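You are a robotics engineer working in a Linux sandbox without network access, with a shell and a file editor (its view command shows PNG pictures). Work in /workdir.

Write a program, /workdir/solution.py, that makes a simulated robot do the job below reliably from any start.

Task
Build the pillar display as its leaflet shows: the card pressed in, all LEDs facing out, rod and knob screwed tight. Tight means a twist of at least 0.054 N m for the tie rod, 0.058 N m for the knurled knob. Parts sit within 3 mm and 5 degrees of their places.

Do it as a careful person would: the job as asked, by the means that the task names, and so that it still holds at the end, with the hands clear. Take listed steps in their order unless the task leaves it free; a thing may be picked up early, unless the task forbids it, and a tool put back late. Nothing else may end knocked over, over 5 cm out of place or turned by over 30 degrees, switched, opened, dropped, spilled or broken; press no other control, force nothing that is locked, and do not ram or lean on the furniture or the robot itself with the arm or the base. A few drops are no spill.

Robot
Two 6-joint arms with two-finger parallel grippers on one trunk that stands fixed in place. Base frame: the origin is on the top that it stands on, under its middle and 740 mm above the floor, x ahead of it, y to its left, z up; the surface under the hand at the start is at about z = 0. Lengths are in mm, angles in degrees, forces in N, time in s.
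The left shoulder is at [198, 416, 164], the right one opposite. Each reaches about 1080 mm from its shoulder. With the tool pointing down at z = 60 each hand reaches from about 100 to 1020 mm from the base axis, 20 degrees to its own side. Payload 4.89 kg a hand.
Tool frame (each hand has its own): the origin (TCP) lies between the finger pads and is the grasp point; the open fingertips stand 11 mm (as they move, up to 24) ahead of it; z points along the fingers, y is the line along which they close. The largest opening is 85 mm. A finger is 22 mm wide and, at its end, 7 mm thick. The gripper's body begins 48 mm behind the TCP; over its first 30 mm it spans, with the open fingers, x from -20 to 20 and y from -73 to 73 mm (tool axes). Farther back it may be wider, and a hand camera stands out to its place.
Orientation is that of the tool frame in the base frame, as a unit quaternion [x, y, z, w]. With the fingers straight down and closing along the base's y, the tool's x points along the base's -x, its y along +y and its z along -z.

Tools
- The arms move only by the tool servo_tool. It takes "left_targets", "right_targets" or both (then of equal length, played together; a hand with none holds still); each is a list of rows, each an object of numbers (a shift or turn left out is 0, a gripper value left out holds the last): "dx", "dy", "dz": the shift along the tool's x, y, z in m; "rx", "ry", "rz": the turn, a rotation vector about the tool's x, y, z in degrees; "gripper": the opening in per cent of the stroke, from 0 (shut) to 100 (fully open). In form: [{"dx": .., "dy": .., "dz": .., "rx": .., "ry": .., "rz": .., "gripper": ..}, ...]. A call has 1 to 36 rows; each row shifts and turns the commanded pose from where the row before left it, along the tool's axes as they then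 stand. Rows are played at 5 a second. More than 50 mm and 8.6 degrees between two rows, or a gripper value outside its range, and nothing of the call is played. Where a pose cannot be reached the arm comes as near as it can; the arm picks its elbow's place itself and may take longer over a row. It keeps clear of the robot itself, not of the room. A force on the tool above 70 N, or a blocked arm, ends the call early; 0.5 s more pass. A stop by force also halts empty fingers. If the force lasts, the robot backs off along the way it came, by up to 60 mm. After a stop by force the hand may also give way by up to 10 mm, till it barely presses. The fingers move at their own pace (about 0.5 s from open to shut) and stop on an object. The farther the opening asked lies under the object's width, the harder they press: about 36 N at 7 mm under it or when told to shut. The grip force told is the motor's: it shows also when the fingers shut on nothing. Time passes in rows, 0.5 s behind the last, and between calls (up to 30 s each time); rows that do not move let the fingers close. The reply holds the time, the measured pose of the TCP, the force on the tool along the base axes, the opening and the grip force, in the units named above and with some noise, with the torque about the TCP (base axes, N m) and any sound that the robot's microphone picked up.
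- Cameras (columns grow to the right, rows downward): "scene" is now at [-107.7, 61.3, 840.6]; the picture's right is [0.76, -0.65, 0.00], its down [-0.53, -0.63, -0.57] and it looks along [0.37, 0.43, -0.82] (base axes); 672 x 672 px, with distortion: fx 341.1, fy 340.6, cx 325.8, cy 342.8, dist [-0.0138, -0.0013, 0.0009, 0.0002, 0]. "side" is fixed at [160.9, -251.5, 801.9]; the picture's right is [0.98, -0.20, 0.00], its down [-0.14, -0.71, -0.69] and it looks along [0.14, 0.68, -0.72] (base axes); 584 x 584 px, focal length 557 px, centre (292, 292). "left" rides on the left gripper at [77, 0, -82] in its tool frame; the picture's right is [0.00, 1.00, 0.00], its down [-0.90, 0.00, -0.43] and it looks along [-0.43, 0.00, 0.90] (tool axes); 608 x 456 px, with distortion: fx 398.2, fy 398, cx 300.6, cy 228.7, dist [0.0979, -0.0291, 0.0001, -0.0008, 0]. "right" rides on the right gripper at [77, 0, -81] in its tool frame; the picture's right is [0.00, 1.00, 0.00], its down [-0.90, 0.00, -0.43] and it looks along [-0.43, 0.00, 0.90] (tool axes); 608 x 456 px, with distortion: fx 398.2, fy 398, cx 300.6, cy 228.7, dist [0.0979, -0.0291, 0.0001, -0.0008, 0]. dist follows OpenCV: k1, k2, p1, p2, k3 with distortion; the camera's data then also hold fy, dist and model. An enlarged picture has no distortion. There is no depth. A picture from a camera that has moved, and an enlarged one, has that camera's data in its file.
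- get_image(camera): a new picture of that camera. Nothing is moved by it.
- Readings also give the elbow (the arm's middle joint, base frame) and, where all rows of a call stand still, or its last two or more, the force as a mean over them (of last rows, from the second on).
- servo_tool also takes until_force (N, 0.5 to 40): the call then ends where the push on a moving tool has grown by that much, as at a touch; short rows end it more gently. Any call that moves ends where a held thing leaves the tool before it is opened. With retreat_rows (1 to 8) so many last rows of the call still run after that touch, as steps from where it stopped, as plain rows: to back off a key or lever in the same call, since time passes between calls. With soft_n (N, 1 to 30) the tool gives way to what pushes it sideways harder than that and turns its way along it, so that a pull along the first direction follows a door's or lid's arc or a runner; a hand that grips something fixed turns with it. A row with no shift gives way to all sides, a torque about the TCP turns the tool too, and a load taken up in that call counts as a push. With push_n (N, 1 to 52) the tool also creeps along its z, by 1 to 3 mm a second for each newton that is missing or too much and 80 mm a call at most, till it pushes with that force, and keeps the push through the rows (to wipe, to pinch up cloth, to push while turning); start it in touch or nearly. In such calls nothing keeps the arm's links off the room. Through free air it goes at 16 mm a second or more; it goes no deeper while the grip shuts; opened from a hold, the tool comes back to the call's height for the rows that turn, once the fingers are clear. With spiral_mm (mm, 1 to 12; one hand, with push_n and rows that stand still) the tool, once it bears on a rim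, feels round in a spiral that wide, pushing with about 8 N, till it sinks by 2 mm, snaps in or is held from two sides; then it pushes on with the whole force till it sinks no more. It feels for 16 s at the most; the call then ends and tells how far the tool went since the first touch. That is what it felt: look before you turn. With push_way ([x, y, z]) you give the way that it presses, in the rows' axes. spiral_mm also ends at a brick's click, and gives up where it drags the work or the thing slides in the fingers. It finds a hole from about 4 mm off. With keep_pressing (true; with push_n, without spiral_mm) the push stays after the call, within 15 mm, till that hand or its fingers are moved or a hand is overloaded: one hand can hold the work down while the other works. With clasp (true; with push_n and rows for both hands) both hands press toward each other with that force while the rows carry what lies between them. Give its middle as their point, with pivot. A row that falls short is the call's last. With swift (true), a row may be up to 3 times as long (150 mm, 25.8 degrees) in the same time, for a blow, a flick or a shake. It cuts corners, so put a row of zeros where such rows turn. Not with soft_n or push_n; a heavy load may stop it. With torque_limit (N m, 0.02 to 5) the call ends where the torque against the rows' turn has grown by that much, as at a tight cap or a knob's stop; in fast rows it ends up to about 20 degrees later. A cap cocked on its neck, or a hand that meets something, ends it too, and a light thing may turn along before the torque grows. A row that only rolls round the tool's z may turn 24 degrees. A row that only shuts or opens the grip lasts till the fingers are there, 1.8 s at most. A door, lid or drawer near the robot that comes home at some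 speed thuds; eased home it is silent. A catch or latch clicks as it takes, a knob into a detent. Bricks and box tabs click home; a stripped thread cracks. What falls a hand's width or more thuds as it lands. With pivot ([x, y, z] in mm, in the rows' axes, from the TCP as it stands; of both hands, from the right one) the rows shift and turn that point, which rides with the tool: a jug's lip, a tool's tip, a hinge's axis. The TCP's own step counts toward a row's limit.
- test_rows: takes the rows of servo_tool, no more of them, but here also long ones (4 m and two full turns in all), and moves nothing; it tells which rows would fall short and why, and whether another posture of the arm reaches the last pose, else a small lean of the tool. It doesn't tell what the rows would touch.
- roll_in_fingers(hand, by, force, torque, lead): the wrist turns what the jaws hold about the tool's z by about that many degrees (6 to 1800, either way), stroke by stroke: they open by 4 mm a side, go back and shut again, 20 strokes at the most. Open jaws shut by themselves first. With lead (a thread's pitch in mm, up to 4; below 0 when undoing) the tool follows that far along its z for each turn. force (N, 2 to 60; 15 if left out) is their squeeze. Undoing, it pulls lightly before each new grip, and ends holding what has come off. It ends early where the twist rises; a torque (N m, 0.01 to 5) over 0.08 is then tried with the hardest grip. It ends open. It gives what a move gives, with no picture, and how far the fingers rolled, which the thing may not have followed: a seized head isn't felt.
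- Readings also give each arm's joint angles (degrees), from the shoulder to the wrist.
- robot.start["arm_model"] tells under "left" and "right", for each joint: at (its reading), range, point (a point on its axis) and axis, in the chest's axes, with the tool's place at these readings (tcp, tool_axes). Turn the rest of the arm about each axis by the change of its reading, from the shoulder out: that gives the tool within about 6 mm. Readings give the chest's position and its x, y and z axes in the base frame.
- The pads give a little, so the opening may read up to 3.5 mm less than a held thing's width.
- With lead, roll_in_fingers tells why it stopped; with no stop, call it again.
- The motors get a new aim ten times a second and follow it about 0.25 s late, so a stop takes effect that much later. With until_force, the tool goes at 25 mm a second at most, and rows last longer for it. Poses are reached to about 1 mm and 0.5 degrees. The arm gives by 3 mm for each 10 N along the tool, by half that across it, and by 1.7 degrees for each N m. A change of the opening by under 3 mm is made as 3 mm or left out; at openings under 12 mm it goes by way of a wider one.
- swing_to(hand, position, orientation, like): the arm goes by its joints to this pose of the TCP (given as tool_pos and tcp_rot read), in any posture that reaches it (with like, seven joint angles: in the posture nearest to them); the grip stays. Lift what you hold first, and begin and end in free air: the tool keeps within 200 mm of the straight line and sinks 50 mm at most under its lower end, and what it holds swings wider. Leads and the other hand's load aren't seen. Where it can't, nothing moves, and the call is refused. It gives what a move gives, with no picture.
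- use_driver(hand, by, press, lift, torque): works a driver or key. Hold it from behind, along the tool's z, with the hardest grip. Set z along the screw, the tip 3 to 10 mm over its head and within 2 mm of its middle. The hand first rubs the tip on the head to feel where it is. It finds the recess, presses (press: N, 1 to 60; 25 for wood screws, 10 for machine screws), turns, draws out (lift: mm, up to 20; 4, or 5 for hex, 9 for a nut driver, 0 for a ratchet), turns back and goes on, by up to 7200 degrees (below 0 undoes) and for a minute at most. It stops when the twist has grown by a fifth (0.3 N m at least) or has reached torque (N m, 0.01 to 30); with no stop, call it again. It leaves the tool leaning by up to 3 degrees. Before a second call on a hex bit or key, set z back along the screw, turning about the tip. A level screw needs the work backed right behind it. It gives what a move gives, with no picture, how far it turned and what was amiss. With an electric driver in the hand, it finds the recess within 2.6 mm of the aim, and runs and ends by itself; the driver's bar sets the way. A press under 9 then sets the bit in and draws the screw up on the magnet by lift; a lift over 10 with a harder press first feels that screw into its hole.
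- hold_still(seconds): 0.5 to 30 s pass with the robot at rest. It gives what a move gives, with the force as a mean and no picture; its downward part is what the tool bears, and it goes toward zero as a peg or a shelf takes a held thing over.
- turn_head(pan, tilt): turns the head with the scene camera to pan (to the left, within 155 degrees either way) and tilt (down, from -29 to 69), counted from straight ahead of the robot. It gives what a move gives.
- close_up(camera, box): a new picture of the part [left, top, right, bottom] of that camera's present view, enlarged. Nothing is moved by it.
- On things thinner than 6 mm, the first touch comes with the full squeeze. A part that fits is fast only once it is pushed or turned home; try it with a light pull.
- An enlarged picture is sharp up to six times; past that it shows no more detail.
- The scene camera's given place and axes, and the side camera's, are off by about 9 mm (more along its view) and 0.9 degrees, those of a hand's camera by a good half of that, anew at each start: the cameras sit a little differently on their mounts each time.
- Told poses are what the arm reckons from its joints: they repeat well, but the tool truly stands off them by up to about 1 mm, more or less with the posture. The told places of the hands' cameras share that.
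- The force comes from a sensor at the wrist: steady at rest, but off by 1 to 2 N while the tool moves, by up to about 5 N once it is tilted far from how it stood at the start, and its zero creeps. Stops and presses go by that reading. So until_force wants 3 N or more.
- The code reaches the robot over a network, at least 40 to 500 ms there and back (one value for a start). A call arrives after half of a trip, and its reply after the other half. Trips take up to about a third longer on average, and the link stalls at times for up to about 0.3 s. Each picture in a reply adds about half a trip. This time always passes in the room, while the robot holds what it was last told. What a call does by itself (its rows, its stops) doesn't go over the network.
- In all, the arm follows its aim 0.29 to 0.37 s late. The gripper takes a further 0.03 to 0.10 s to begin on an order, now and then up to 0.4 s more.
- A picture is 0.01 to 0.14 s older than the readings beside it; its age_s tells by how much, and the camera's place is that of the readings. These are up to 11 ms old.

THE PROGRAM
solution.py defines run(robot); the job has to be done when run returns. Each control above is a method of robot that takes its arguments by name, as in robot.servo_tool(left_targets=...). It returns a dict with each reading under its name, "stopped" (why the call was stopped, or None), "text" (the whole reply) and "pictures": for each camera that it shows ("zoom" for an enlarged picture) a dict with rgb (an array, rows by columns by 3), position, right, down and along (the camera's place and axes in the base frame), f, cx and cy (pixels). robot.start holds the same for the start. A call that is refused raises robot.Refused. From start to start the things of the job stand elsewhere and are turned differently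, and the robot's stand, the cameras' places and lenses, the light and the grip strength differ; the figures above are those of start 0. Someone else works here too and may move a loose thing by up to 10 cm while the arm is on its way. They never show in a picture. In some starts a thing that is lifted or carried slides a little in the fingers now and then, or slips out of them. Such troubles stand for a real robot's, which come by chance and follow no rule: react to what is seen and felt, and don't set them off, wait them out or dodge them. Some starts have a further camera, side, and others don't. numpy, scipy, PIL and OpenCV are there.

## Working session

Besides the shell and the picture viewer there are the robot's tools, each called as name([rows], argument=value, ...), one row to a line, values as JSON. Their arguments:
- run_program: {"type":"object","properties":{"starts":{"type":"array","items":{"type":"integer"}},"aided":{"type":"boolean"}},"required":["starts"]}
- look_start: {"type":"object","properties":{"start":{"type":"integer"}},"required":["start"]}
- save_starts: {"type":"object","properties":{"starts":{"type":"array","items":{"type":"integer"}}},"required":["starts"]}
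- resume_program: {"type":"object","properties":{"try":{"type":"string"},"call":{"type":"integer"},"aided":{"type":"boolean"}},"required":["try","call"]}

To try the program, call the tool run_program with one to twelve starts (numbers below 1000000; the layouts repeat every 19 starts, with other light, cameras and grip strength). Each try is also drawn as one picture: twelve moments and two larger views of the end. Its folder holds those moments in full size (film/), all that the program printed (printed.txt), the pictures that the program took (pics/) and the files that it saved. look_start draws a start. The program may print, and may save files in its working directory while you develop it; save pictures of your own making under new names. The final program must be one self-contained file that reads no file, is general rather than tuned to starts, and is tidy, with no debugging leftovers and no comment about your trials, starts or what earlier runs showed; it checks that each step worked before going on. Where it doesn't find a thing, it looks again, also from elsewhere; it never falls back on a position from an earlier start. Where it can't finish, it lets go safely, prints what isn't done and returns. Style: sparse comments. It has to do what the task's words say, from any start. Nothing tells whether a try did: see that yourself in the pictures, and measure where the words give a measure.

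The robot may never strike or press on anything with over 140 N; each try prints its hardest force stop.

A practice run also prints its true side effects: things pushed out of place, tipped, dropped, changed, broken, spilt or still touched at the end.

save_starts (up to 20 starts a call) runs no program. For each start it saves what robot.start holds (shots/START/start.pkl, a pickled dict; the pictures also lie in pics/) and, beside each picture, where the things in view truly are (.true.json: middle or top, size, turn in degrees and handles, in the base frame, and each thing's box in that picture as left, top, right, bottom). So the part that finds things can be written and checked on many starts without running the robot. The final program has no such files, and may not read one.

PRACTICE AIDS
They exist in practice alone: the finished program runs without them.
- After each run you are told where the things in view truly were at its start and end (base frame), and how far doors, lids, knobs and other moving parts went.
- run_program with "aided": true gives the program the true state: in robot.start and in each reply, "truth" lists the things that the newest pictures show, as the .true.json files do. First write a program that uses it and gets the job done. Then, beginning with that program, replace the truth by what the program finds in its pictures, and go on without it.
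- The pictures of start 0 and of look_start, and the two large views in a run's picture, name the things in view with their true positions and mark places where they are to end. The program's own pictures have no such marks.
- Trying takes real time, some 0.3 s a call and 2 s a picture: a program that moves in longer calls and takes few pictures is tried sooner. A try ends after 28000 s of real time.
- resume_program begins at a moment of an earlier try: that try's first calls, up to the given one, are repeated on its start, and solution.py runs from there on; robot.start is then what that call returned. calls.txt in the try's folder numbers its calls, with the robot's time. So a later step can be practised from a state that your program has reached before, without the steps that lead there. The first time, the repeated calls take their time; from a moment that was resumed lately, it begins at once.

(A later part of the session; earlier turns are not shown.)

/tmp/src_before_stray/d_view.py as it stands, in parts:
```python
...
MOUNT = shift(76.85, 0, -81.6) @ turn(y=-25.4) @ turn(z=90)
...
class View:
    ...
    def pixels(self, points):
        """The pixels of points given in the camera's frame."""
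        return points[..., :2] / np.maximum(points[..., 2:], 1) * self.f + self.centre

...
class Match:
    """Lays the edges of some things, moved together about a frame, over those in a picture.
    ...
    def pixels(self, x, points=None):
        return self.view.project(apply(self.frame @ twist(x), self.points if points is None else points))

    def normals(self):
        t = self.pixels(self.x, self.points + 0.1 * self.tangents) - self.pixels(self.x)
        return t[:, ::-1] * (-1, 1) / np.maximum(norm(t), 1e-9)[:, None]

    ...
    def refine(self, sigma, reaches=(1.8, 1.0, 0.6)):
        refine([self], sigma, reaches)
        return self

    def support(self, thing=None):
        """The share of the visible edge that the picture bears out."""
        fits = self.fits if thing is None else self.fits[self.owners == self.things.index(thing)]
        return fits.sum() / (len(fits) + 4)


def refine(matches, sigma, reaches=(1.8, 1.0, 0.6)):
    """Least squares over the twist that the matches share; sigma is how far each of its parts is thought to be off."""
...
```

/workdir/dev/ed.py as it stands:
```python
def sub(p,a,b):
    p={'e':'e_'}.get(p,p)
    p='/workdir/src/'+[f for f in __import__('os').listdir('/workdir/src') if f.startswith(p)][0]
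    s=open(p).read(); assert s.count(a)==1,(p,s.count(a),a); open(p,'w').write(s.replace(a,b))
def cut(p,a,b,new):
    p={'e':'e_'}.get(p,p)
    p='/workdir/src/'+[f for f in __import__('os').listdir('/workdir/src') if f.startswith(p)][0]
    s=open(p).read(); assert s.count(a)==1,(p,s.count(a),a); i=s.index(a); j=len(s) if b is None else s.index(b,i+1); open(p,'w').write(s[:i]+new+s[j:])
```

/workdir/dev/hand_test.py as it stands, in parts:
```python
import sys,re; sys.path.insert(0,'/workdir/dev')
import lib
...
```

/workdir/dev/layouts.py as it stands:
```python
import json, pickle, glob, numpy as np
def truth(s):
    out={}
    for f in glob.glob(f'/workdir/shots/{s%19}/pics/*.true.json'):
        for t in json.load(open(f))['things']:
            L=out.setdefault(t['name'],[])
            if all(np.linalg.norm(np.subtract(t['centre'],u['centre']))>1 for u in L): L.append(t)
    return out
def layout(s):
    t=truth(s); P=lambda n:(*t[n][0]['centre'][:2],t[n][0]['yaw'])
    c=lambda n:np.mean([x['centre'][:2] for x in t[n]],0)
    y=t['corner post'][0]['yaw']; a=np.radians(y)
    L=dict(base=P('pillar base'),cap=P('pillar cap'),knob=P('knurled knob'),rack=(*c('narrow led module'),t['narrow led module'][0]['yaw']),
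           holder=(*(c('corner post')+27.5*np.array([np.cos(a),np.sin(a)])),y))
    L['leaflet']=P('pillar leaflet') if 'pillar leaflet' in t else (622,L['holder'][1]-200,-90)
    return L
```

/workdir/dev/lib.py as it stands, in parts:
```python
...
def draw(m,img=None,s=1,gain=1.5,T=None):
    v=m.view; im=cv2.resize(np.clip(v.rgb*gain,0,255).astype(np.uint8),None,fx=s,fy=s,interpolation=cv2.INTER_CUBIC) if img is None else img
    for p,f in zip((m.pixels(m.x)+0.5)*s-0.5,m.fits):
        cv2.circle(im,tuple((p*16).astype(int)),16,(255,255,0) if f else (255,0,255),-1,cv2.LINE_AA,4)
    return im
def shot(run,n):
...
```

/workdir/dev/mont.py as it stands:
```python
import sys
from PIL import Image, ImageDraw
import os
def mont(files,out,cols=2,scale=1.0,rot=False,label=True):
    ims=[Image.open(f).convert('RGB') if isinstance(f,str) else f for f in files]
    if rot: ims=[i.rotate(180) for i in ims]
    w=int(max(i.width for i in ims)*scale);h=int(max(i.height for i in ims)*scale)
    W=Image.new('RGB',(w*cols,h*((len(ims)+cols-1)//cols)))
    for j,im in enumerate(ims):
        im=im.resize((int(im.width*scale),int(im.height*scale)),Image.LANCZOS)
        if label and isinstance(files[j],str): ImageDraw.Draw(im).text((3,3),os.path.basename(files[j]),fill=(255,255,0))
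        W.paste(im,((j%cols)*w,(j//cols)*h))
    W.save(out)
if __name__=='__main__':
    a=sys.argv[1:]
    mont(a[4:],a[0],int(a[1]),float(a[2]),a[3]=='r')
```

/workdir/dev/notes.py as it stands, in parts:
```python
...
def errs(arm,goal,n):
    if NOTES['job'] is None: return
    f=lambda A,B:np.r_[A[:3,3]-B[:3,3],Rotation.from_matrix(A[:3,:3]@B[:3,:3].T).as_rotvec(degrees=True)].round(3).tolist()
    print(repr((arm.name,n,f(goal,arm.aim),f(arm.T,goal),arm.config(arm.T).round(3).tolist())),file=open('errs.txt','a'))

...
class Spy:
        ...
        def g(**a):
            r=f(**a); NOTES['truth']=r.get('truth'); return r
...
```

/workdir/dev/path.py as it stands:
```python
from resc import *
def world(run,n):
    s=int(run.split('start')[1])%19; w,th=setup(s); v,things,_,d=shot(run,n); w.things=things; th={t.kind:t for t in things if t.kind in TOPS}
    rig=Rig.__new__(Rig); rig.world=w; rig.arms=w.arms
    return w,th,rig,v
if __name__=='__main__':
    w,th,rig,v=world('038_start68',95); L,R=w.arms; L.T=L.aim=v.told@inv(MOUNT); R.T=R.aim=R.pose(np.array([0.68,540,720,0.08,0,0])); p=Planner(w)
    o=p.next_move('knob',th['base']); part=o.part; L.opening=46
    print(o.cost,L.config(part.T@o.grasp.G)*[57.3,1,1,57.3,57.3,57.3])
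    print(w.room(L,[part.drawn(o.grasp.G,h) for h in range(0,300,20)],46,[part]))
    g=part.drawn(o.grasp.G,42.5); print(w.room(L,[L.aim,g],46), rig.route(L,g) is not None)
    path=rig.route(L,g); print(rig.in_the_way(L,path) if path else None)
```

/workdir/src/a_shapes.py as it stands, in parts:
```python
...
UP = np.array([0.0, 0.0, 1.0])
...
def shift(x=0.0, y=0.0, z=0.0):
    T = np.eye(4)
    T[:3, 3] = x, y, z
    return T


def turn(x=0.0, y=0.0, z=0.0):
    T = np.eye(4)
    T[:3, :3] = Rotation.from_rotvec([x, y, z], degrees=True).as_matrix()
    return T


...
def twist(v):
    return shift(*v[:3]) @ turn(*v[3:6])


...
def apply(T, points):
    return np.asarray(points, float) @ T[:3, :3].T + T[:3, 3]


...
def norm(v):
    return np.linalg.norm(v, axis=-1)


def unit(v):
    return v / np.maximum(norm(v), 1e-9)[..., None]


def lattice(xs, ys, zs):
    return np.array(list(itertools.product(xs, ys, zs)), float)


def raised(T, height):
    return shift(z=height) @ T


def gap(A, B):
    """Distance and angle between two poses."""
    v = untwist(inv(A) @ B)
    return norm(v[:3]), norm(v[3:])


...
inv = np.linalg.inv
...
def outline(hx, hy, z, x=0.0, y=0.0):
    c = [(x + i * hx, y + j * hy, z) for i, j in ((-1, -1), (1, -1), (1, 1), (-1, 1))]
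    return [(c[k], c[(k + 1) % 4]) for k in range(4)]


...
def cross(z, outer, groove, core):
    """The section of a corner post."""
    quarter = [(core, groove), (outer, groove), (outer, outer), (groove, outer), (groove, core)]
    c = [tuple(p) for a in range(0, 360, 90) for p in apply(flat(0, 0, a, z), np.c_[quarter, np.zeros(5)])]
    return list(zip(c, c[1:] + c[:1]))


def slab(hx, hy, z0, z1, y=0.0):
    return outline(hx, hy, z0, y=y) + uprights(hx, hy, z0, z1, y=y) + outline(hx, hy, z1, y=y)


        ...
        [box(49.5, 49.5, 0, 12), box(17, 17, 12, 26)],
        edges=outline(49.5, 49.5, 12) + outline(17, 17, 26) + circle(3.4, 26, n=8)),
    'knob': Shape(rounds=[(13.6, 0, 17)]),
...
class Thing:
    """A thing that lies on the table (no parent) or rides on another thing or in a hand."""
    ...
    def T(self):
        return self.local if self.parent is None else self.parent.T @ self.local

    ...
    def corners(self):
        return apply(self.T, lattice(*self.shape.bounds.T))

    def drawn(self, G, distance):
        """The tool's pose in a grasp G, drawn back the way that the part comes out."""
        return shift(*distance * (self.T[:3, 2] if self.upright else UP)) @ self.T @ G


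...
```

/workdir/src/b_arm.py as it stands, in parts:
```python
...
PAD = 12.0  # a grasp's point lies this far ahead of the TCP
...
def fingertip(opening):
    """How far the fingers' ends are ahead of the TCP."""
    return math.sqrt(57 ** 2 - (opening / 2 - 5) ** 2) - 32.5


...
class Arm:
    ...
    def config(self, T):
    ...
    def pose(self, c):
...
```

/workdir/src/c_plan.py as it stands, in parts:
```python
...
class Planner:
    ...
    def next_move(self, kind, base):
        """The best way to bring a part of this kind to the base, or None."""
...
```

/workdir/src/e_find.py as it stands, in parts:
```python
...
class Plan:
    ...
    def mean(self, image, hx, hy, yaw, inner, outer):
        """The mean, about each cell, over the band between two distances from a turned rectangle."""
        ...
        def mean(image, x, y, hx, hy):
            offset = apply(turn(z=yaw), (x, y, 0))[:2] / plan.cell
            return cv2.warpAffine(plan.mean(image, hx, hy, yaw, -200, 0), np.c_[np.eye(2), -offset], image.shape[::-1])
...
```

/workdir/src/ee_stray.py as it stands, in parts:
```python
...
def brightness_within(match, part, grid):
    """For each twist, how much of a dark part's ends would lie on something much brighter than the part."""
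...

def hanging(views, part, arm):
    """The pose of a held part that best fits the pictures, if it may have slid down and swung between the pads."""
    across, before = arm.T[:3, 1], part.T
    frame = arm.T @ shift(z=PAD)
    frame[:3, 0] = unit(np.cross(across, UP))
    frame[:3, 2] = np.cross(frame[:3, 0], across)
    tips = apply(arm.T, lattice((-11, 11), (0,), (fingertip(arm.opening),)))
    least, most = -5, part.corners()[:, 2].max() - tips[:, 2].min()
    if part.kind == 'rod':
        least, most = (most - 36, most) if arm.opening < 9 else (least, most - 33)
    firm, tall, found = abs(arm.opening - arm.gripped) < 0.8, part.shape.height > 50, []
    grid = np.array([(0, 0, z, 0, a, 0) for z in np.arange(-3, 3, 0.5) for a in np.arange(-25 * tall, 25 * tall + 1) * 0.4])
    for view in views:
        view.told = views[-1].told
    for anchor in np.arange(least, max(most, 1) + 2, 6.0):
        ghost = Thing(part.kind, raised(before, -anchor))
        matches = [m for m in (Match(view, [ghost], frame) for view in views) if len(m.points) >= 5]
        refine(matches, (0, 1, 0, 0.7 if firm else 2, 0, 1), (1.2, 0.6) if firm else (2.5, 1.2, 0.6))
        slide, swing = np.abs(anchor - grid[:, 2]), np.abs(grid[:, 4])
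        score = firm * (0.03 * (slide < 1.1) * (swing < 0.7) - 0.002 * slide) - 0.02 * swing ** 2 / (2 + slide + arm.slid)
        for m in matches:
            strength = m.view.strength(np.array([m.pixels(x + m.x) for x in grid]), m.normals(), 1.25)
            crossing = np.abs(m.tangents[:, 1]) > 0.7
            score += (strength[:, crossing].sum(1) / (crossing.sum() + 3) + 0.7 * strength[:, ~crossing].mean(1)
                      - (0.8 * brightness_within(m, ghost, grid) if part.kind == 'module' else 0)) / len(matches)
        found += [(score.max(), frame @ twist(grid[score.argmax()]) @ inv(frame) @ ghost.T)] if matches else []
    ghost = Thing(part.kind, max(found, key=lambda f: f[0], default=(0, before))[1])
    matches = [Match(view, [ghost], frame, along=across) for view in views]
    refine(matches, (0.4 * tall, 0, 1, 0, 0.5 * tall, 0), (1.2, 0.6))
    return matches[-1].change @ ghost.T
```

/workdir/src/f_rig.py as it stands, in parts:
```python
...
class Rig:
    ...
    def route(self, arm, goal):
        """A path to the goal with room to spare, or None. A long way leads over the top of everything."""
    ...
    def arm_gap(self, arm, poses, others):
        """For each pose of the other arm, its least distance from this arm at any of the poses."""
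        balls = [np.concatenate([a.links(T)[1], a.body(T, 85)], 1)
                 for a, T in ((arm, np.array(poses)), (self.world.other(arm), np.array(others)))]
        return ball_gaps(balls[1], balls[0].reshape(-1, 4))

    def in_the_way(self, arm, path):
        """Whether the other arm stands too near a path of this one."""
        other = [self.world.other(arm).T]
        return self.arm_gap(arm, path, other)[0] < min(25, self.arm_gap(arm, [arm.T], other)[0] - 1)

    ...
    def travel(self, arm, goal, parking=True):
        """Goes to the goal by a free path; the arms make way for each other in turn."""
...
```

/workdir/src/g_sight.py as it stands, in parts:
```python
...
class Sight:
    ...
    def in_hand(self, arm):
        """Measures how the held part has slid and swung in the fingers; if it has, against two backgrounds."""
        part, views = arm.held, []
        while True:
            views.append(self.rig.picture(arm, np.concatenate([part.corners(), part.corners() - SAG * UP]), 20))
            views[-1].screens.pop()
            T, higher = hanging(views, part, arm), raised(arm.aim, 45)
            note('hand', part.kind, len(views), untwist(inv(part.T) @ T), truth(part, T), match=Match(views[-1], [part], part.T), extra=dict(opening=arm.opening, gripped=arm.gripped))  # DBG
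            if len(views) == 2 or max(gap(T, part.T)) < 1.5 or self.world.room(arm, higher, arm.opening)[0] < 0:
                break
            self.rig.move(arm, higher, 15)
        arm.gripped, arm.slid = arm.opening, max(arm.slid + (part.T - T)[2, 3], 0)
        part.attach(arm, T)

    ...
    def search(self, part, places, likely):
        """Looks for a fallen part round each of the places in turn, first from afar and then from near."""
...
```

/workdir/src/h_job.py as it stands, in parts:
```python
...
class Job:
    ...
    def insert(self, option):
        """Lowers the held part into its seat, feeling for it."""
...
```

```bash
cd /workdir && cat dev/hand_test.py | head -40; cat > /tmp/e1.py <<'EOF'
import sys; sys.path.insert(0,'/workdir/dev')
from ed import *
cut('ee','def hanging(views, part, arm):',None,'''def hanging(views, part, arm):
    """The pose of a held part that best fits the pictures, if it may have slid down and swung between the pads."""
    across, before = arm.T[:3, 1], part.T
    frame = arm.T @ shift(z=PAD)
    frame[:3, 0] = unit(np.cross(across, UP))
    frame[:3, 2] = np.cross(frame[:3, 0], across)
    tips = apply(arm.T, lattice((-11, 11), (0,), (fingertip(arm.opening),)))
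    least, most = -5, part.corners()[:, 2].max() - tips[:, 2].min()
    if part.kind == 'rod':
        least, most = (most - 36, most) if arm.opening < 9 else (least, most - 33)
    firm, tall, found = abs(arm.opening - arm.gripped) < 0.8, part.shape.height > 50, []
    grid = np.array([(0, 0, z, 0, a * (0.4 if tall else 1.5), 0) for z in np.arange(-3, 3, 0.5) for a in range(-25, 26)])
    for view in views:
        view.told = views[-1].told
    for anchor in np.arange(least, max(most, 1) + 2, 6.0):
        ghost = Thing(part.kind, raised(before, -anchor))
        matches = [m for m in (Match(view, [ghost], frame) for view in views) if len(m.points) >= 5]
        refine(matches, (0, 1, 0, 0.7 if firm else 2, 0, 1), (1.2, 0.6) if firm else (2.5, 1.2, 0.6))
        slide, swing = np.abs(anchor - grid[:, 2]), np.abs(grid[:, 4])
        score = firm * (0.03 * (slide < 1.1) * (swing < 0.7) - 0.002 * slide)
        score -= 0.02 * swing ** 2 / (2 + slide + arm.slid) if tall else 0.002 * swing
        for m in matches:
            strength = m.view.strength(np.array([m.pixels(x + m.x) for x in grid]), m.normals(), 1.25)
            crossing = np.abs(m.tangents[:, 1]) > 0.7
            score += (strength[:, crossing].sum(1) / (crossing.sum() + 3) + 0.7 * strength[:, ~crossing].mean(1)
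                      - (0.8 * brightness_within(m, ghost, grid) if part.kind == 'module' else 0)) / len(matches)
        found += [(score.max(), frame @ twist(grid[score.argmax()]) @ inv(frame) @ ghost.T)] if matches else []
    ghost = Thing(part.kind, max(found, key=lambda f: f[0], default=(0, before))[1])
    matches = [Match(view, [ghost], frame, along=across if tall else None) for view in views]
    swung = not tall and gap(before, ghost.T)[1] > 2
    refine(matches, (3, 0, 3, 0, 4, 0) if swung else (0.4 * tall, 0, 1, 0, 0.5 * tall, 0), (4, 2.5, 1.2, 0.6)[2 * (not swung):])
    return matches[-1].change @ ghost.T
''')
EOF
python3 /tmp/e1.py
cat > dev/hand5.py <<'EOF'
import sys,re; sys.path.insert(0,'/workdir/dev')
from lib import *
TRUE={'cap':'pillar cap','knob':'knurled knob'}
ims=[]
for kind in sys.argv[1:]:
  for f in sorted(glob.glob(f'/workdir/runs/0[3-9]*/dbg/*hand_{kind}.pkl')):
    run,n=f.split('/')[3],int(f.split('/')[-1][:3])
    v,th,ch,d=shot(run,n)
    if not ch: continue
    part=ch[0]; arm=v.arm; arm.held=part; arm.opening=arm.gripped={'cap':34,'knob':28}[kind]
    t=d['truth']; t=t['things'] if isinstance(t,dict) else t
    x=[x for x in t or [] if x['name']==TRUE[kind]]
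    if not x: continue
    x=x[0]; t0=time.time(); T=hanging([v],part,arm); g=Thing(kind,T); m=Match(v,[g],T).refine((0,0,0,0,0,0))
    tilt=math.degrees(math.acos(T[2,2])); e=np.array(x['centre'])-apply(T,g.shape.bounds.mean(0))
    if abs(tilt-x['tilt'])>1.5 or x['tilt']>1 or norm(e)>2.5 or gap(T,part.T)[1]>1:
        print(run,n,f"{tilt:.1f} true {x['tilt']}",e.round(1),f'{m.support():.2f} {time.time()-t0:.1f}s'); ims.append(Image.fromarray(draw(m)))
mont(ims[:9],'/tmp/a.png',3,0.7)
EOF
timeout 500 python3 dev/hand5.py cap knob
```

```text
import sys,re; sys.path.insert(0,'/workdir/dev')
import lib
from lib import *
def samples(pats):
    for pat in pats:
      for d in sorted(glob.glob(f'/workdir/runs/{pat}*')):
        for l in open(d+'/log.txt'):
            w=l.split()
            if w[1]!='hand' or 'TRUE [' not in l: continue
            B=[np.array([float(x) for x in b.split()]) for b in re.findall(r'\[([^\]]*)\]',l)]
            yield d.split('/')[-1],int(w[-1][1:]),B[0],B[1],int(re.search(r'tilt (\d+)',l).group(1))
class R:
    def __init__(s,v): s.v=v
    def picture(s,*a): s.v.screens=list(s.v.screens)+[None]; return s.v
def one(run,n,dv,tr,tilt,narrow=False):
    v,th,ch,d=shot(run+'/../'+run,n); part=ch[0]; arm=v.arm; arm.held=part
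    mid=part.shape.bounds.mean(0); true=apply(part.T,mid+tr)
    part.attach(arm,part.T@inv(twist(dv))); part.gripped=10; arm.opening=8.5 if (run[-2:],n) in (('41',109),('41',111)) else 10
    x=d.get('extra')
    if x: part.gripped=x['gripped']; arm.opening=x['opening']
    part.first=part.local
    s=Sight.__new__(Sight); s.rig=R(v); t0=time.time(); sup=s.in_hand(arm)
    e=(true-apply(part.T,mid))@part.T[:3,:3]
    return part.kind,sup,e,math.degrees(math.acos(min(1,part.T[2,2]))),time.time()-t0
if __name__=='__main__':
    S={}
    for run,n,dv,tr,tilt in samples(sys.argv[1:]):
        k,sup,e,t,dt=one(run,n,dv,tr,tilt)
        S.setdefault(k,[]).append((sup,dt,np.abs(e).max()>2 or abs(t-tilt)>2.5))
        if np.abs(e).max()>2 or abs(t-tilt)>2.5: print(run,n,k,f'slide {dv[2]+tr[2]:.0f} sup {sup:.2f} err',e,f'tilt {t:.1f}/{tilt}')
    for k,v in S.items(): print(k,len(v),np.percentile(np.array(v)[:,0],[0,10,50]),np.mean(v,0)[1].round(2),'bad',np.sum(v,0)[2])Traceback (most recent call last):
  File "/workdir/dev/hand5.py", line 11, in <module>
    t=d['truth']; t=t['things'] if isinstance(t,dict) else t
      ~^^^^^^^^^
KeyError: 'truth'
```

```bash
cd /workdir && sed -i "s/t=d\['truth'\]/t=d.get('truth')/" dev/hand5.py && timeout 500 python3 dev/hand5.py cap knob
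```

```text
034_start52 133 0.3 true 9 [ 0.6  1.8 13.7] 0.36 0.1s
038_start64 98 1.4 true 1 [ 0.4 -0.8 -0.8] 0.54 0.2s
038_start64 99 1.4 true 1 [ 0.6  0.3 -1.2] 0.55 0.2s
038_start71 100 7.3 true 8 [-0.4 -1.3 -2.1] 0.55 0.3s
038_start71 102 28.2 true 28 [-0.1 -0.9 -2. ] 0.73 0.3s
038_start71 103 7.3 true 28 [-0.2  1.2 -3.8] 0.34 0.3s
038_start71 106 16.7 true 17 [ 0.1 -1.7 -3. ] 0.44 0.3s
038_start71 109 9.3 true 8 [ 2.7 -0.1 -3.7] 0.43 0.3s
038_start71 110 9.3 true 8 [ 3.   0.2 -4. ] 0.46 0.3s
035_start44 119 3.4 true 0 [0.4 1.  0.8] 0.67 0.3s
035_start44 121 0.2 true 2 [-0.9 -0.7  0.1] 0.61 0.2s
035_start48 146 3.1 true 1 [-1.  -1.2  1.6] 0.65 0.3s
035_start48 148 1.6 true 1 [ 0.6 -1.  -0.1] 0.59 0.2s
035_start48 149 1.6 true 1 [ 0.1 -0.4  0.6] 0.61 0.2s
038_start64 104 2.2 true 0 [0.5 0.3 0.4] 0.56 0.2s
038_start64 106 2.6 true 1 [-1.2  0.3  2. ] 0.63 0.2s
038_start70 95 3.1 true 0 [-1.6 -0.   2. ] 0.67 0.3s
038_start70 97 3.0 true 1 [-0.6  0.2  1.3] 0.67 0.2s
038_start71 115 3.6 true 0 [-1.4  1.7  0.5] 0.44 0.3s
038_start71 128 20.0 true 2 [13.3 -0.6  5.9] 0.25 0.2s
038_start71 129 20.7 true 2 [13.6 -0.8  6.5] 0.25 0.2s
038_start71 135 18.2 true 0 [-0.2 -0.3 -0.8] 0.42 0.3s
038_start71 145 23.7 true 1 [ 0.7 -1.6 -1.7] 0.41 0.3s
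038_start74 111 3.2 true 0 [-0.1  0.9  1.5] 0.62 0.2s
038_start74 113 1.6 true 1 [-0.2  0.5  1.5] 0.76 0.3s
038_start75 90 3.4 true 0 [-0.3  0.2  0.6] 0.60 0.2s
038_start75 92 1.6 true 1 [ 0.  -0.3 -0.4] 0.55 0.2s
```

View /tmp/a.png

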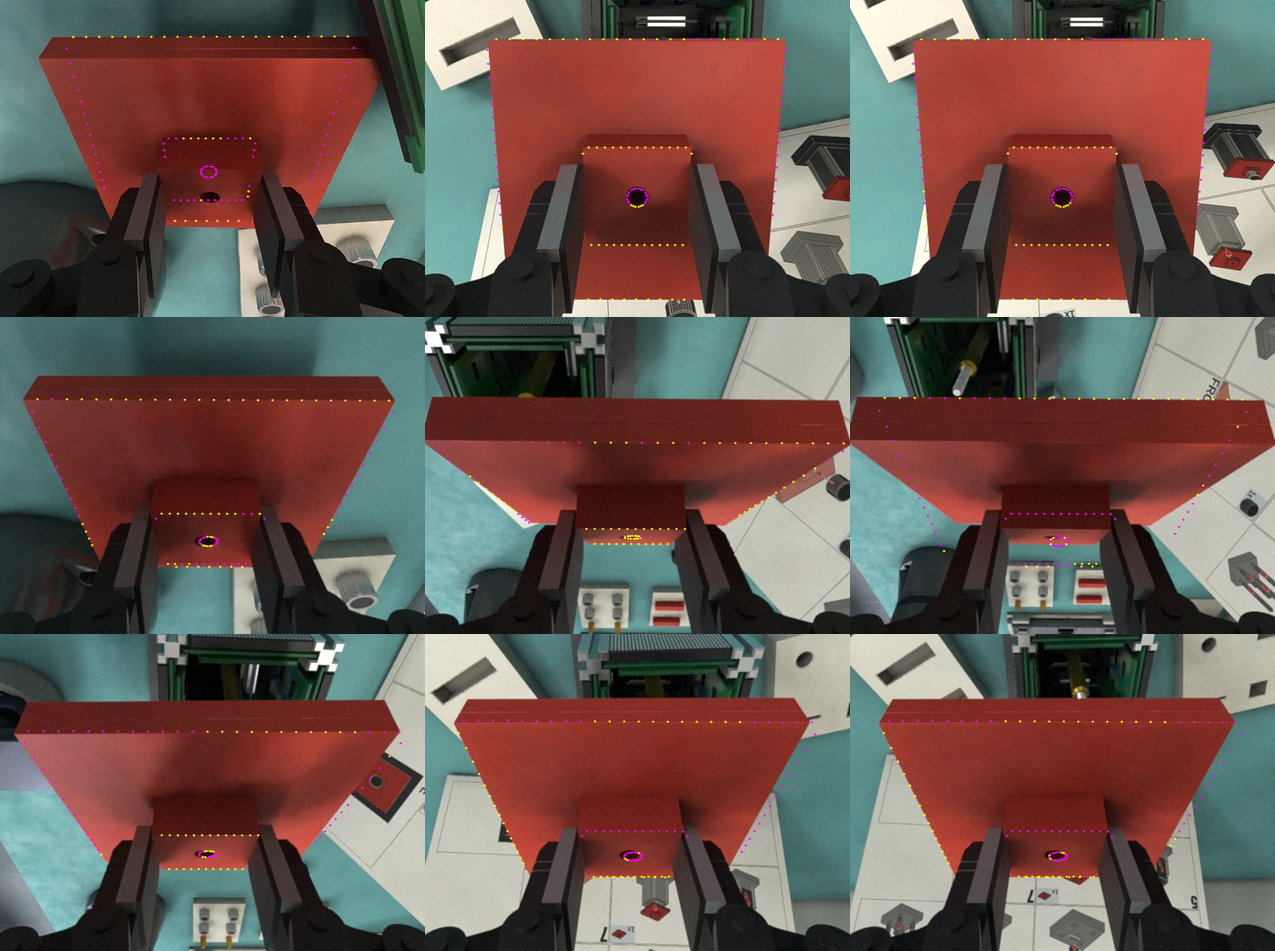

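```bash
cd /workdir && cat > /tmp/e2.py <<'EOF'
import sys; sys.path.insert(0,'/workdir/dev')
from ed import *
sub('a',"edges=outline(49.5, 49.5, 12) + outline(17, 17, 26)","edges=slab(49.5, 49.5, 0, 12) + outline(17, 17, 26)")
sub('ee',"""    grid = np.array([(0, 0, z, 0, a * (0.4 if tall else 1.5), 0) for z in np.arange(-3, 3, 0.5) for a in range(-25, 26)])
""","""    swings = np.unique(np.arange(-25, 26) * {'cap': 1.5, 'knob': 0}.get(part.kind, 0.4))
    grid = np.array([(0, 0, z, 0, a, 0) for z in np.arange(-3, 3, 0.5) for a in swings])
""")
sub('ee',"""    matches = [Match(view, [ghost], frame, along=across if tall else None) for view in views]
    swung = not tall and gap(before, ghost.T)[1] > 2
    refine(matches, (3, 0, 3, 0, 4, 0) if swung else (0.4 * tall, 0, 1, 0, 0.5 * tall, 0), (4, 2.5, 1.2, 0.6)[2 * (not swung):])
""","""    if not tall and gap(before, ghost.T)[1] > 2:
        matches = [Match(view, [ghost], frame) for view in views]
        refine(matches, (3, 1, 3, 0.7, 4, 1), (4, 2.5, 1.2, 0.6))
    else:
        matches = [Match(view, [ghost], frame, along=across) for view in views]
        refine(matches, (0.4 * tall, 0, 1, 0, 0.5 * tall, 0), (1.2, 0.6))
""")
EOF
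python3 /tmp/e2.py; timeout 500 python3 dev/hand5.py cap; cat > /tmp/t.py <<'EOF'
import sys,re; sys.path.insert(0,'/workdir/dev')
from lib import *
ims=[]
for f in sorted(glob.glob(f'/workdir/runs/038*/dbg/*_cap.pkl')):
    if 'hand' in f: continue
    run,n=f.split('/')[3],int(f.split('/')[-1][:3])
    v,th,ch,d=shot(run,n)
    if not ch: continue
    m=Match(v,ch,ch[0].T,[t for t in th if t not in ch and not isinstance(t.parent,Arm)]).search((6,6,0,0,0,2)).refine((3,3,3,0.5,0.5,2)); print(run,n,f.split('/')[-1],f'{m.support():.2f}',m.x)
    ims.append(Image.fromarray(draw(m)))
mont(ims[:6],'/tmp/b.png',3,0.7)
EOF
python3 /tmp/t.py
```

```text
034_start52 133 24.0 true 9 [ 0.6 10.5  6.7] 0.46 0.2s
038_start71 100 7.4 true 8 [ 0.6 -1.2 -1.9] 0.88 0.3s
038_start71 102 40.1 true 28 [-0.2  8.9 -6.3] 0.41 0.3s
038_start71 103 29.7 true 28 [-0.7 17.4  7.3] 0.50 0.3s
038_start71 106 16.5 true 17 [ 1.4 -0.7 -2.2] 0.93 0.3s
038_start71 109 8.2 true 8 [ 0.8  1.1 -1.8] 0.78 0.3s
038_start71 110 8.0 true 8 [ 1.1  1.4 -2.1] 0.78 0.3s
038_start64 94 094_look_cap.pkl 0.89 [-5.91 -0.16 -0.04 -0.11  0.13  0.01]
038_start64 95 095_pin_cap.pkl 0.81 [ 0.11  0.   -0.13 -0.02 -0.09  0.01]
038_start64 101 101_seated_cap.pkl 0.94 [-0.03  0.67 -0.95 -0.01 -0.03  0.13]
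038_start68 85 085_look_cap.pkl 0.75 [-3.59  4.09 -0.05 -0.    0.1   0.49]
038_start68 86 086_pin_cap.pkl 0.68 [-0.03 -0.01  0.   -0.03  0.01  0.03]
038_start68 91 091_seated_cap.pkl 0.86 [ 0.07  0.27  0.43 -0.11  0.03  0.21]
038_start70 86 086_look_cap.pkl 0.88 [ 2.59 -0.45 -0.15  0.12  0.01 -0.  ]
038_start70 87 087_pin_cap.pkl 0.80 [ 0.   -0.02 -0.01 -0.01 -0.02  0.01]
038_start70 92 092_seated_cap.pkl 0.95 [-0.86 -0.48 -1.03  0.09  0.01  0.03]
038_start71 98 098_look_cap.pkl 0.89 [-2.89  1.92  2.35 -0.07 -0.02  0.19]
038_start71 99 099_pin_cap.pkl 0.84 [-0.07 -0.01 -0.05  0.    0.04 -0.01]
038_start71 112 112_seated_cap.pkl 0.90 [-0.29  0.24  0.49  0.15  0.    0.56]
038_start74 97 097_look_cap.pkl 0.86 [ 0.75 -0.8  -0.25  0.05  0.09  0.09]
038_start74 98 098_pin_cap.pkl 0.85 [-0.01 -0.13 -0.1  -0.07  0.01 -0.01]
038_start74 102 102_look_cap.pkl 0.87 [ 0.09 -0.24 -0.12  0.08 -0.03  0.  ]
038_start74 103 103_pin_cap.pkl 0.85 [-0.13  0.   -0.09  0.    0.07 -0.01]
038_start74 108 108_seated_cap.pkl 0.94 [ 0.13 -0.04 -1.72 -0.1   0.03 -0.12]
038_start75 81 081_look_cap.pkl 0.88 [ 3.01  0.79 -0.02 -0.02  0.12  0.38]
038_start75 82 082_pin_cap.pkl 0.86 [-0.    0.01 -0.    0.    0.03 -0.01]
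038_start75 87 087_seated_cap.pkl 0.97 [-0.88 -0.71 -0.4  -0.   -0.02  0.03]
```

View /tmp/b.png

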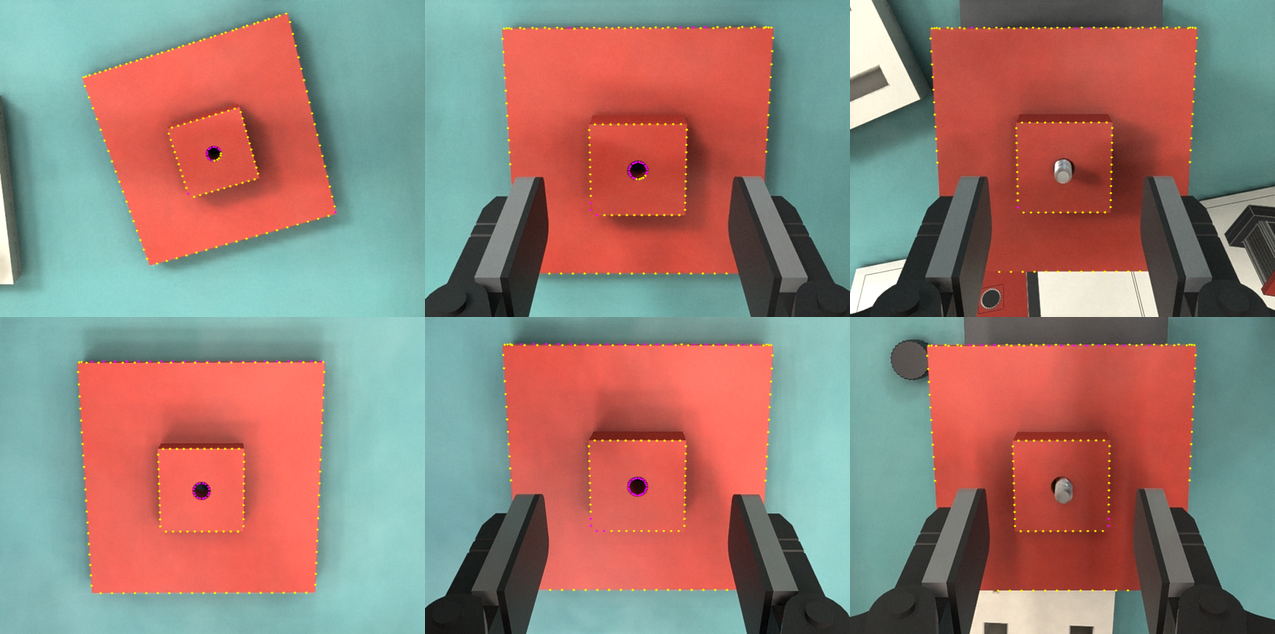

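```bash
cd /workdir && cat > /tmp/e3.py <<'EOF'
import sys; sys.path.insert(0,'/workdir/dev')
from ed import *
cut('ee','def hanging(views, part, arm):',None,'''def pad_frame(arm):
    """An upright frame between the pads, with y along the line on which they close."""
    frame = arm.T @ shift(z=PAD)
    frame[:3, 0] = unit(np.cross(frame[:3, 1], UP))
    frame[:3, 2] = np.cross(frame[:3, 0], frame[:3, 1])
    return frame


def hanging(views, part, arm):
    """The pose of a held part that best fits the pictures, if it may have slid down and swung between the pads."""
    before, frame = part.T, pad_frame(arm)
    tips = apply(arm.T, lattice((-11, 11), (0,), (fingertip(arm.opening),)))
    least, most = -5, part.corners()[:, 2].max() - tips[:, 2].min()
    if part.kind == 'rod':
        least, most = (most - 36, most) if arm.opening < 9 else (least, most - 33)
    firm, tall, found = abs(arm.opening - arm.gripped) < 0.8, part.shape.height > 50, []
    grid = np.array([(0, 0, z, 0, 0.4 * a, 0) for z in np.arange(-3, 3, 0.5) for a in range(-25 * tall, 25 * tall + 1)])
    for view in views:
        view.told = views[-1].told
    for anchor in np.arange(least, max(most, 1) + 2, 6.0):
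        ghost = Thing(part.kind, raised(before, -anchor))
        matches = [m for m in (Match(view, [ghost], frame) for view in views) if len(m.points) >= 5]
        refine(matches, (0, 1, 0, 0.7 if firm else 2, 0, 1), (1.2, 0.6) if firm else (2.5, 1.2, 0.6))
        slide, swing = np.abs(anchor - grid[:, 2]), np.abs(grid[:, 4])
        score = firm * (0.03 * (slide < 1.1) * (swing < 0.7) - 0.002 * slide)
        score -= 0.02 * swing ** 2 / (2 + slide + arm.slid)
        for m in matches:
            strength = m.view.strength(np.array([m.pixels(x + m.x) for x in grid]), m.normals(), 1.25)
            crossing = np.abs(m.tangents[:, 1]) > 0.7
            score += (strength[:, crossing].sum(1) / (crossing.sum() + 3) + 0.7 * strength[:, ~crossing].mean(1)
                      - (0.8 * brightness_within(m, ghost, grid) if part.kind == 'module' else 0)) / len(matches)
        found += [(score.max(), frame @ twist(grid[score.argmax()]) @ inv(frame) @ ghost.T)] if matches else []
    ghost = Thing(part.kind, max(found, key=lambda f: f[0], default=(0, before))[1])
    matches = [Match(view, [ghost], frame, along=frame[:3, 1]) for view in views]
    refine(matches, (0.4 * tall, 0, 1, 0, 0.5 * tall, 0), (1.2, 0.6))
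    return matches[-1].change @ ghost.T


def swung(view, part, arm):
    """The pose of the held cap, which may swing far between the pads."""
    frame, found = pad_frame(arm), []
    for slide, swing in itertools.product((0, 6, 12), sorted(range(-36, 37, 6), key=abs)):
        ghost = Thing(part.kind, frame @ shift(z=-slide) @ turn(y=swing) @ inv(frame) @ part.T)
        for sigma, reaches in ((3, (4, 2.5, 1.2)), (0.5, (1.2, 0.6)))[not found:]:
            match = Match(view, [ghost], frame).refine((sigma, 1, sigma, 0.7, sigma, 1), reaches)
            ghost.local = match.change @ ghost.T
        found.append((match.support(), ghost.T))
        if match.support() > 0.8:
            break
    return max(found, key=lambda f: f[0])[1]
''')
EOF
python3 /tmp/e3.py; sed -i 's/T=hanging(\[v\],part,arm)/T=swung(v,part,arm) if kind=="cap" else hanging([v],part,arm)/; s/or gap(T,part.T)\[1\]>1/or gap(T,part.T)[1]>0.6 or m.support()<0.8 or gap(T,part.T)[0]>0.8/' dev/hand5.py;  timeout 500 python3 dev/hand5.py cap
```

```text
034_start45 106 0.1 true 0 [ 0.5  0.5 -0.7] 0.80 0.0s
034_start45 110 0.1 true 0 [ 0.1 -0.4 -0.3] 0.76 2.4s
034_start45 114 0.1 true 0 [ 0.2 -0.2 -0.4] 0.77 2.6s
034_start51 131 0.6 true 0 [-1.1  0.1  0.7] 0.80 2.9s
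034_start52 133 23.6 true 9 [ 0.2 10.7  6.9] 0.48 2.8s
038_start64 96 0.4 true 0 [ 0.  -0.2 -0.1] 0.69 3.0s
038_start64 98 1.0 true 1 [-0.1 -0.9  0.1] 0.75 3.0s
038_start64 99 1.0 true 1 [ 0.1  0.2 -0.4] 0.77 3.0s
038_start68 87 1.3 true 0 [ 0.1 -0.7 -1.1] 0.71 2.5s
038_start68 89 0.1 true 0 [-0.   0.7  0.1] 0.68 2.5s
038_start71 100 7.4 true 8 [ 0.6 -1.2 -1.9] 0.86 0.2s
038_start71 102 28.2 true 28 [ 1.  -1.  -2.1] 0.91 0.8s
038_start71 103 28.2 true 28 [ 0.9 -1.  -1.7] 0.92 0.9s
038_start71 106 16.5 true 17 [ 1.4 -0.7 -2.2] 0.93 0.4s
038_start71 109 8.2 true 8 [ 0.8  1.1 -1.8] 0.82 1.1s
038_start71 110 8.2 true 8 [ 1.1  1.4 -2. ] 0.80 2.6s
```

```bash
cd /workdir && cat > /tmp/e4.py <<'EOF'
import sys; sys.path.insert(0,'/workdir/dev')
from ed import *
sub('ee',"""        found.append((match.support(), ghost.T))
        if match.support() > 0.8:
            break
""","""        found.append((match.support() + 0.17 * (not found), ghost.T))
        if found[-1][0] > 0.8:
            break
""")
sub('g',"""            T, higher = hanging(views, part, arm), raised(arm.aim, 45)
""","""            T = swung(views[-1], part, arm) if part.kind == 'cap' else hanging(views, part, arm)
            higher = raised(arm.aim, 45)
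""")
EOF
python3 /tmp/e4.py; timeout 500 python3 dev/hand5.py cap; tail -22 runs/038_start58/log.txt | cut -c1-150; grep -n "" runs/038_start58/trace.txt | tail -32 | cut -c1-90; python3 - <<'EOF'
import sys; sys.path.insert(0,'/workdir/dev')
from layouts import *
print(layout(58%19))
EOF
```

```text
034_start45 106 0.1 true 0 [ 0.5  0.5 -0.7] 0.80 0.0s
034_start45 110 0.1 true 0 [ 0.1 -0.4 -0.3] 0.76 0.0s
034_start45 114 0.1 true 0 [ 0.2 -0.2 -0.4] 0.77 0.0s
034_start51 131 0.6 true 0 [-1.1  0.1  0.7] 0.80 0.0s
034_start52 133 0.6 true 9 [ 0.7  2.  13.9] 0.31 2.7s
038_start64 96 0.4 true 0 [ 0.  -0.2 -0.1] 0.69 0.0s
038_start64 98 1.0 true 1 [-0.1 -0.9  0.1] 0.75 3.1s
038_start64 99 1.0 true 1 [ 0.1  0.2 -0.4] 0.77 3.1s
038_start68 87 0.2 true 0 [-0.3 -0.5 -0.6] 0.65 0.0s
038_start68 89 0.1 true 0 [-0.   0.7  0.1] 0.68 0.0s
038_start71 100 7.4 true 8 [ 0.6 -1.2 -1.9] 0.86 0.2s
038_start71 102 28.2 true 28 [ 1.  -1.  -2.1] 0.91 0.8s
038_start71 103 28.2 true 28 [ 0.9 -1.  -1.7] 0.92 0.9s
038_start71 106 16.5 true 17 [ 1.4 -0.7 -2.2] 0.93 0.4s
038_start71 109 8.2 true 8 [ 0.8  1.1 -1.8] 0.82 1.1s
038_start71 110 8.2 true 8 [ 1.1  1.4 -2. ] 0.80 2.5s
3295 hand post 1 [ 0.06 -0.   -0.13 -0.   -0.08 -0.  ] TRUE [1.3 0.3 0.6] tilt 0 n=104 s=0.00 [0. 0. 0. 0. 0. 0.] #113
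3301 over post (0, 0) [ 0.37  0.28 28.57  0.13 -0.16  0.06]
3304 touch post True [-0.55 -0.56 -0.63 -0.15  0.07  0.06] [ 0.5 -0.2  0.7] TRUE [56.4 -3.8  0.9] tilt 0
3304 there holder n=27 s=0.87 [ 0.17 -0.05 -0.59 -0.02 -0.07 -0.06] #114
3308 seated post TRUE [ 1.  -0.1  0.8] tilt 0 n=119 s=0.94 [ 0.34 -0.61 -0.44  0.   -0.02  0.15] #115
3308 choose post right 0.6 base [38. 38. 14.] 15 0
3318 look holder n=75 s=0.89 [ 0.27 -0.91 -0.82  0.    0.   -0.08] #116
3324 trouble the right arm has no free path
3324 choose post right 0.6 base [38. 38. 14.] 15 0
3328 look holder n=88 s=0.93 [ 0.39 -0.19 -0.13  0.    0.   -0.03] #117
3336 trouble the right arm has no free path
3336 choose post right 0.6 base [38. 38. 14.] 15 0
3339 look holder n=88 s=0.96 [ 0.03  0.08 -0.84  0.    0.    0.02] #118
3345 trouble the right arm has no free path
3345 choose post right 0.6 base [38. 38. 14.] 15 0
3349 look holder n=88 s=0.95 [ 0.05  0.01 -0.34  0.    0.    0.01] #119
3355 trouble the right arm has no free path
3355 choose post right 0.6 base [38. 38. 14.] 15 0
3359 look holder n=87 s=0.96 [-0.13 -0.28 -0.74  0.    0.   -0.  ] #120
3365 trouble the right arm has no free path
3365 choose post right 0.6 base [38. 38. 14.] 15 0
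3368 look holder n=88 s=0.96 [ 0.01  0.16 -0.44  0.    0.   -0.  ] #121
1332:3312.9 l 4 {} [408.9 150.7 518.2] 85.1 [0.6, -0.1, -1.4]   {"left joints allow a turn
1333:3314.9 l 3 {} [408.8 150.7 518.2] 85.1 [0.3, 0.1, -1.5]   {"left joints allow a turn 
1334:3317.7 r 9 {} [252.6 166.1 228.9] 85.1 [-0.4, 0.4, -0.8]   {"right joints allow a tur
1335:3319.6 r 1 {} [252.6 166.1 228.8] 32.3 [0.1, 0.6, -0.8]   {"right joints allow a turn
1336:3321.6 l 3 {} [408.6 151.  518.2] 85.1 [0.4, -0.2, -1.8]   {"left joints allow a turn
1337:3323.5 l 3 {} [408.6 151.  518.2] 85.1 [0.7, -0.2, -1.5]   {"left joints allow a turn
1338:3325.2 r 1 {} [252.6 166.1 229.3] 84.8 [0.3, 0.4, -0.8]   {"right joints allow a turn
1339:3328.5 r 11 {} [273.1 186.9 229. ] 84.8 [0.6, 0.1, 0.1]   {"right joints allow a turn
1340:3330.4 r 1 {} [273.1 186.9 229. ] 32.7 [0.5, 0.3, -0.1]   {"right joints allow a turn
1341:3333.6 l 9 {} [522.1 109.9 397.8] 85.1 [0.6, 0.3, -1.2]   {"left joints allow a turn 
1342:3335.5 l 3 {} [522.1 110.  397.8] 85.1 [0.8, 0.3, -1.2]   {"left joints allow a turn 
1343:3337.2 r 1 {} [272.8 187.1 228.9] 84.8 [0.3, 0.1, -0.2]   {"right joints allow a turn
1344:3339.3 r 5 {} [272.8 187.1 229.8] 84.8 [0.7, 0.5, -0.4]   {"right joints allow a turn
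1345:3341.3 r 1 {} [272.9 187.1 229.7] 33.3 [0.9, 0.6, 0.0]   {"right joints allow a turn 
1346:3343.4 l 3 {} [522.2 109.8 397.8] 85.1 [0.6, 0.3, -1.1]   {"left joints allow a turn 
1347:3345.4 l 3 {} [521.4 109.4 397.7] 85.1 [1.1, 0.0, -1.4]   {"left joints allow a turn 
1348:3347.1 r 1 {} [273.  187.  229.7] 85.1 [0.8, 1.0, -0.5]   {"right joints allow a turn
1349:3349.1 r 5 {} [273.1 187.  228.5] 85.1 [1.0, 1.0, -0.2]   {"right joints allow a turn
1350:3350.9 r 1 {} [273.4 186.5 228.4] 33.3 [0.6, 0.9, -0.5]   {"right joints allow a turn
1351:3352.9 l 3 {} [521.5 109.4 397.6] 85.1 [1.1, 0.3, -1.4]   {"left joints allow a turn 
1352:3355.0 l 3 {} [521.6 109.5 398.8] 85.1 [1.2, 0.1, -1.4]   {"left joints allow a turn 
1353:3356.6 r 1 {} [273.4 186.6 228.3] 85.1 [0.1, 0.7, -0.4]   {"right joints allow a turn
1354:3358.7 r 5 {} [272.7 185.8 229.3] 85.1 [0.5, 0.3, 0.0]   {"right joints allow a turn 
1355:3360.6 r 1 {} [272.8 185.8 229.2] 32.3 [1.2, 0.7, -0.2]   {"right joints allow a turn
1356:3362.6 l 3 {} [521.6 109.5 398.8] 85.1 [1.1, 0.3, -1.5]   {"left joints allow a turn 
1357:3364.7 l 3 {} [521.4 109.3 397.8] 85.1 [1.0, 0.7, -2.0]   {"left joints allow a turn 
1358:3366.4 r 1 {} [272.8 185.8 229.2] 85.1 [1.0, 0.3, 0.0]   {"right joints allow a turn 
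1359:3368.5 r 5 {} [272.9 185.9 228.1] 85.1 [0.6, 0.6, -0.3]   {"right joints allow a turn
1360:3370.4 r 1 {} [272.9 185.9 228.2] 33.7 [0.6, 0.4, 0.2]   {"right joints allow a turn 
1361:3372.4 l 3 {} [521.4 109.3 397.8] 85.1 [0.8, 0.6, -1.9]   {"left joints allow a turn 
1362:3374.5 l 3 {} [521.4 109.3 397.7] 85.1 [1.0, 0.7, -1.7]   {"left joints allow a turn 
1363:3376.4 r 5 {} [272.4 186.  260.5] 33.7 [0.2, 0.7, -0.4]   {"right joints allow a turn
{'base': (257.0, -7.0, -76.0), 'cap': (208.0, -375.0, -81.0), 'knob': (120.0, -109.0, 37.0), 'rack': (np.float64(323.0), np.float64(-226.0), -88.0), 'holder': (np.float64(224.15555394145588), np.float64(215.40845292838753), -70.0), 'leaflet': (562.0, 93.0, -87.0)}
```

```bash
cd /workdir && grep "^('left'" runs/038_start58/errs.txt | tail -1; grep "^('right'" runs/038_start58/errs.txt | tail -2; grep -E "trouble|choose" runs/038_start58/log.txt | cut -c1-80 | awk '{$1="";print}' | uniq -c | head -40
cat > dev/dead.py <<'EOF'
from path import *
def fake(rig):
    def move(arm,poses,*a,**k):
        poses=np.array(poses).reshape(-1,4,4)
        if rig.in_the_way(arm,poses): print('   (in the way in move)')
        arm.T=arm.aim=poses[-1]; print('  move',arm.name,len(poses),arm.config(arm.T)*[57.3,1,1,57.3,57.3,57.3]); return True
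    rig.move=move
if __name__=='__main__':
    w,th,rig,v=world('038_start58',121); L,R=w.arms; fake(rig)
    E=[eval(l) for l in open('/workdir/runs/038_start58/errs.txt')]
    L.T=L.aim=L.pose(np.array([e for e in E if e[0]=='left'][-1][-1])); R.T=R.aim=v.told@inv(MOUNT); R.opening=33
    p=Planner(w); o=p.next_move('post',th['base']); print(o.arm.name,o.part.T[:3,3],np.degrees(w.swing(L)),np.degrees(w.swing(R)))
    g=o.part.drawn(o.grasp.G,60); print(L.config(L.T)*[57.3,1,1,57.3,57.3,57.3],R.config(R.T)*[57.3,1,1,57.3,57.3,57.3],R.config(g)*[57.3,1,1,57.3,57.3,57.3])
    print('gaps',rig.arm_gap(R,[R.T],[L.T]),rig.arm_gap(R,[g],[L.T]),rig.arm_gap(R,rig.route(R,g),[L.T]))
    t0=time.time()
    try: rig.travel(R,g); print('ok')
    except NoWay as e: print(e)
    print(time.time()-t0)
EOF
cd dev && python3 dead.py
```

```text
('left', 3, [0.01, -0.004, 0.06, 0.0, 0.0, -0.095], [-0.034, 0.012, -0.3, 0.0, 0.0, -0.156], [-0.349, 539.964, 639.7, -0.0, 0.0, -0.003])
('right', 5, [-0.19, 0.178, -0.473, 0.005, 0.013, -0.01], [0.118, -0.425, -0.558, -0.017, -0.044, 0.033], [0.969, 622.654, 467.772, 0.011, 0.138, 1.65])
('right', 5, [0.0, 0.0, 31.8, 0.0, 0.0, 0.0], [-0.417, -0.198, 0.21, -0.092, 0.109, 0.033], [0.969, 623.108, 500.124, 0.013, 0.14, 1.65])
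      1  choose card right 3.0 base [ 0. 17. 36.] 7 22
      1  choose rod right 0.0 base [ 0. 0. 26.] 12 0
      1  choose post right 0.5 base [38. 38. 14.] 15 0
      4  trouble no place to look from
      1  choose post right 0.6 base [38. 38. 14.] 15 0
      4  trouble no place to look from
      1  choose post right 0.6 base [38. 38. 14.] 15 0
      4  trouble no place to look from
      1  choose post right 0.6 base [38. 38. 14.] 15 0
      4  trouble no place to look from
      1  choose post right 0.6 base [38. 38. 14.] 15 0
      4  trouble no place to look from
      1  choose post right 0.6 base [38. 38. 14.] 15 0
      4  trouble no place to look from
      1  choose post right 0.6 base [38. 38. 14.] 15 0
      4  trouble no place to look from
      1  choose post right 0.6 base [38. 38. 14.] 15 0
      4  trouble no place to look from
      1  choose post right 0.6 base [38. 38. 14.] 15 0
      4  trouble no place to look from
      1  choose post right 0.6 base [38. 38. 14.] 15 0
      4  trouble no place to look from
      1  choose post right 0.6 base [38. 38. 14.] 15 0
      4  trouble no place to look from
      1  choose post right 0.6 base [38. 38. 14.] 15 0
      4  trouble no place to look from
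      1  choose post right 0.6 base [38. 38. 14.] 15 0
      4  trouble no place to look from
      1  choose post right 0.6 base [38. 38. 14.] 15 0
      1  trouble the right arm has no free path
      1  choose post right 0.6 base [38. 38. 14.] 15 0
      1  trouble the right arm has no free path
      1  choose post right 0.6 base [38. 38. 14.] 15 0
      1  trouble the right arm has no free path
      1  choose post right 0.6 base [38. 38. 14.] 15 0
      1  trouble the right arm has no free path
      1  choose post right 0.6 base [38. 38. 14.] 15 0
      1  trouble the right arm has no free path
      1  choose post right 0.6 base [38. 38. 14.] 15 0
right [175. 255.   3.] [-116.   15.] [-180.  180.]
[-20. 540. 640.  -0.   0.  -0.] [ 55. 623. 468.   1.   8.  95.] [ 69. 676. 438.   0.  -0.  44.]
gaps [53.] [14.] [10.]
  move left 1 [-20. 540. 640.  -0.   0.  -0.]
  move left 1 [-20. 540. 640.  -0.   0.   0.]
the right arm has no free path
0.4617958068847656
```

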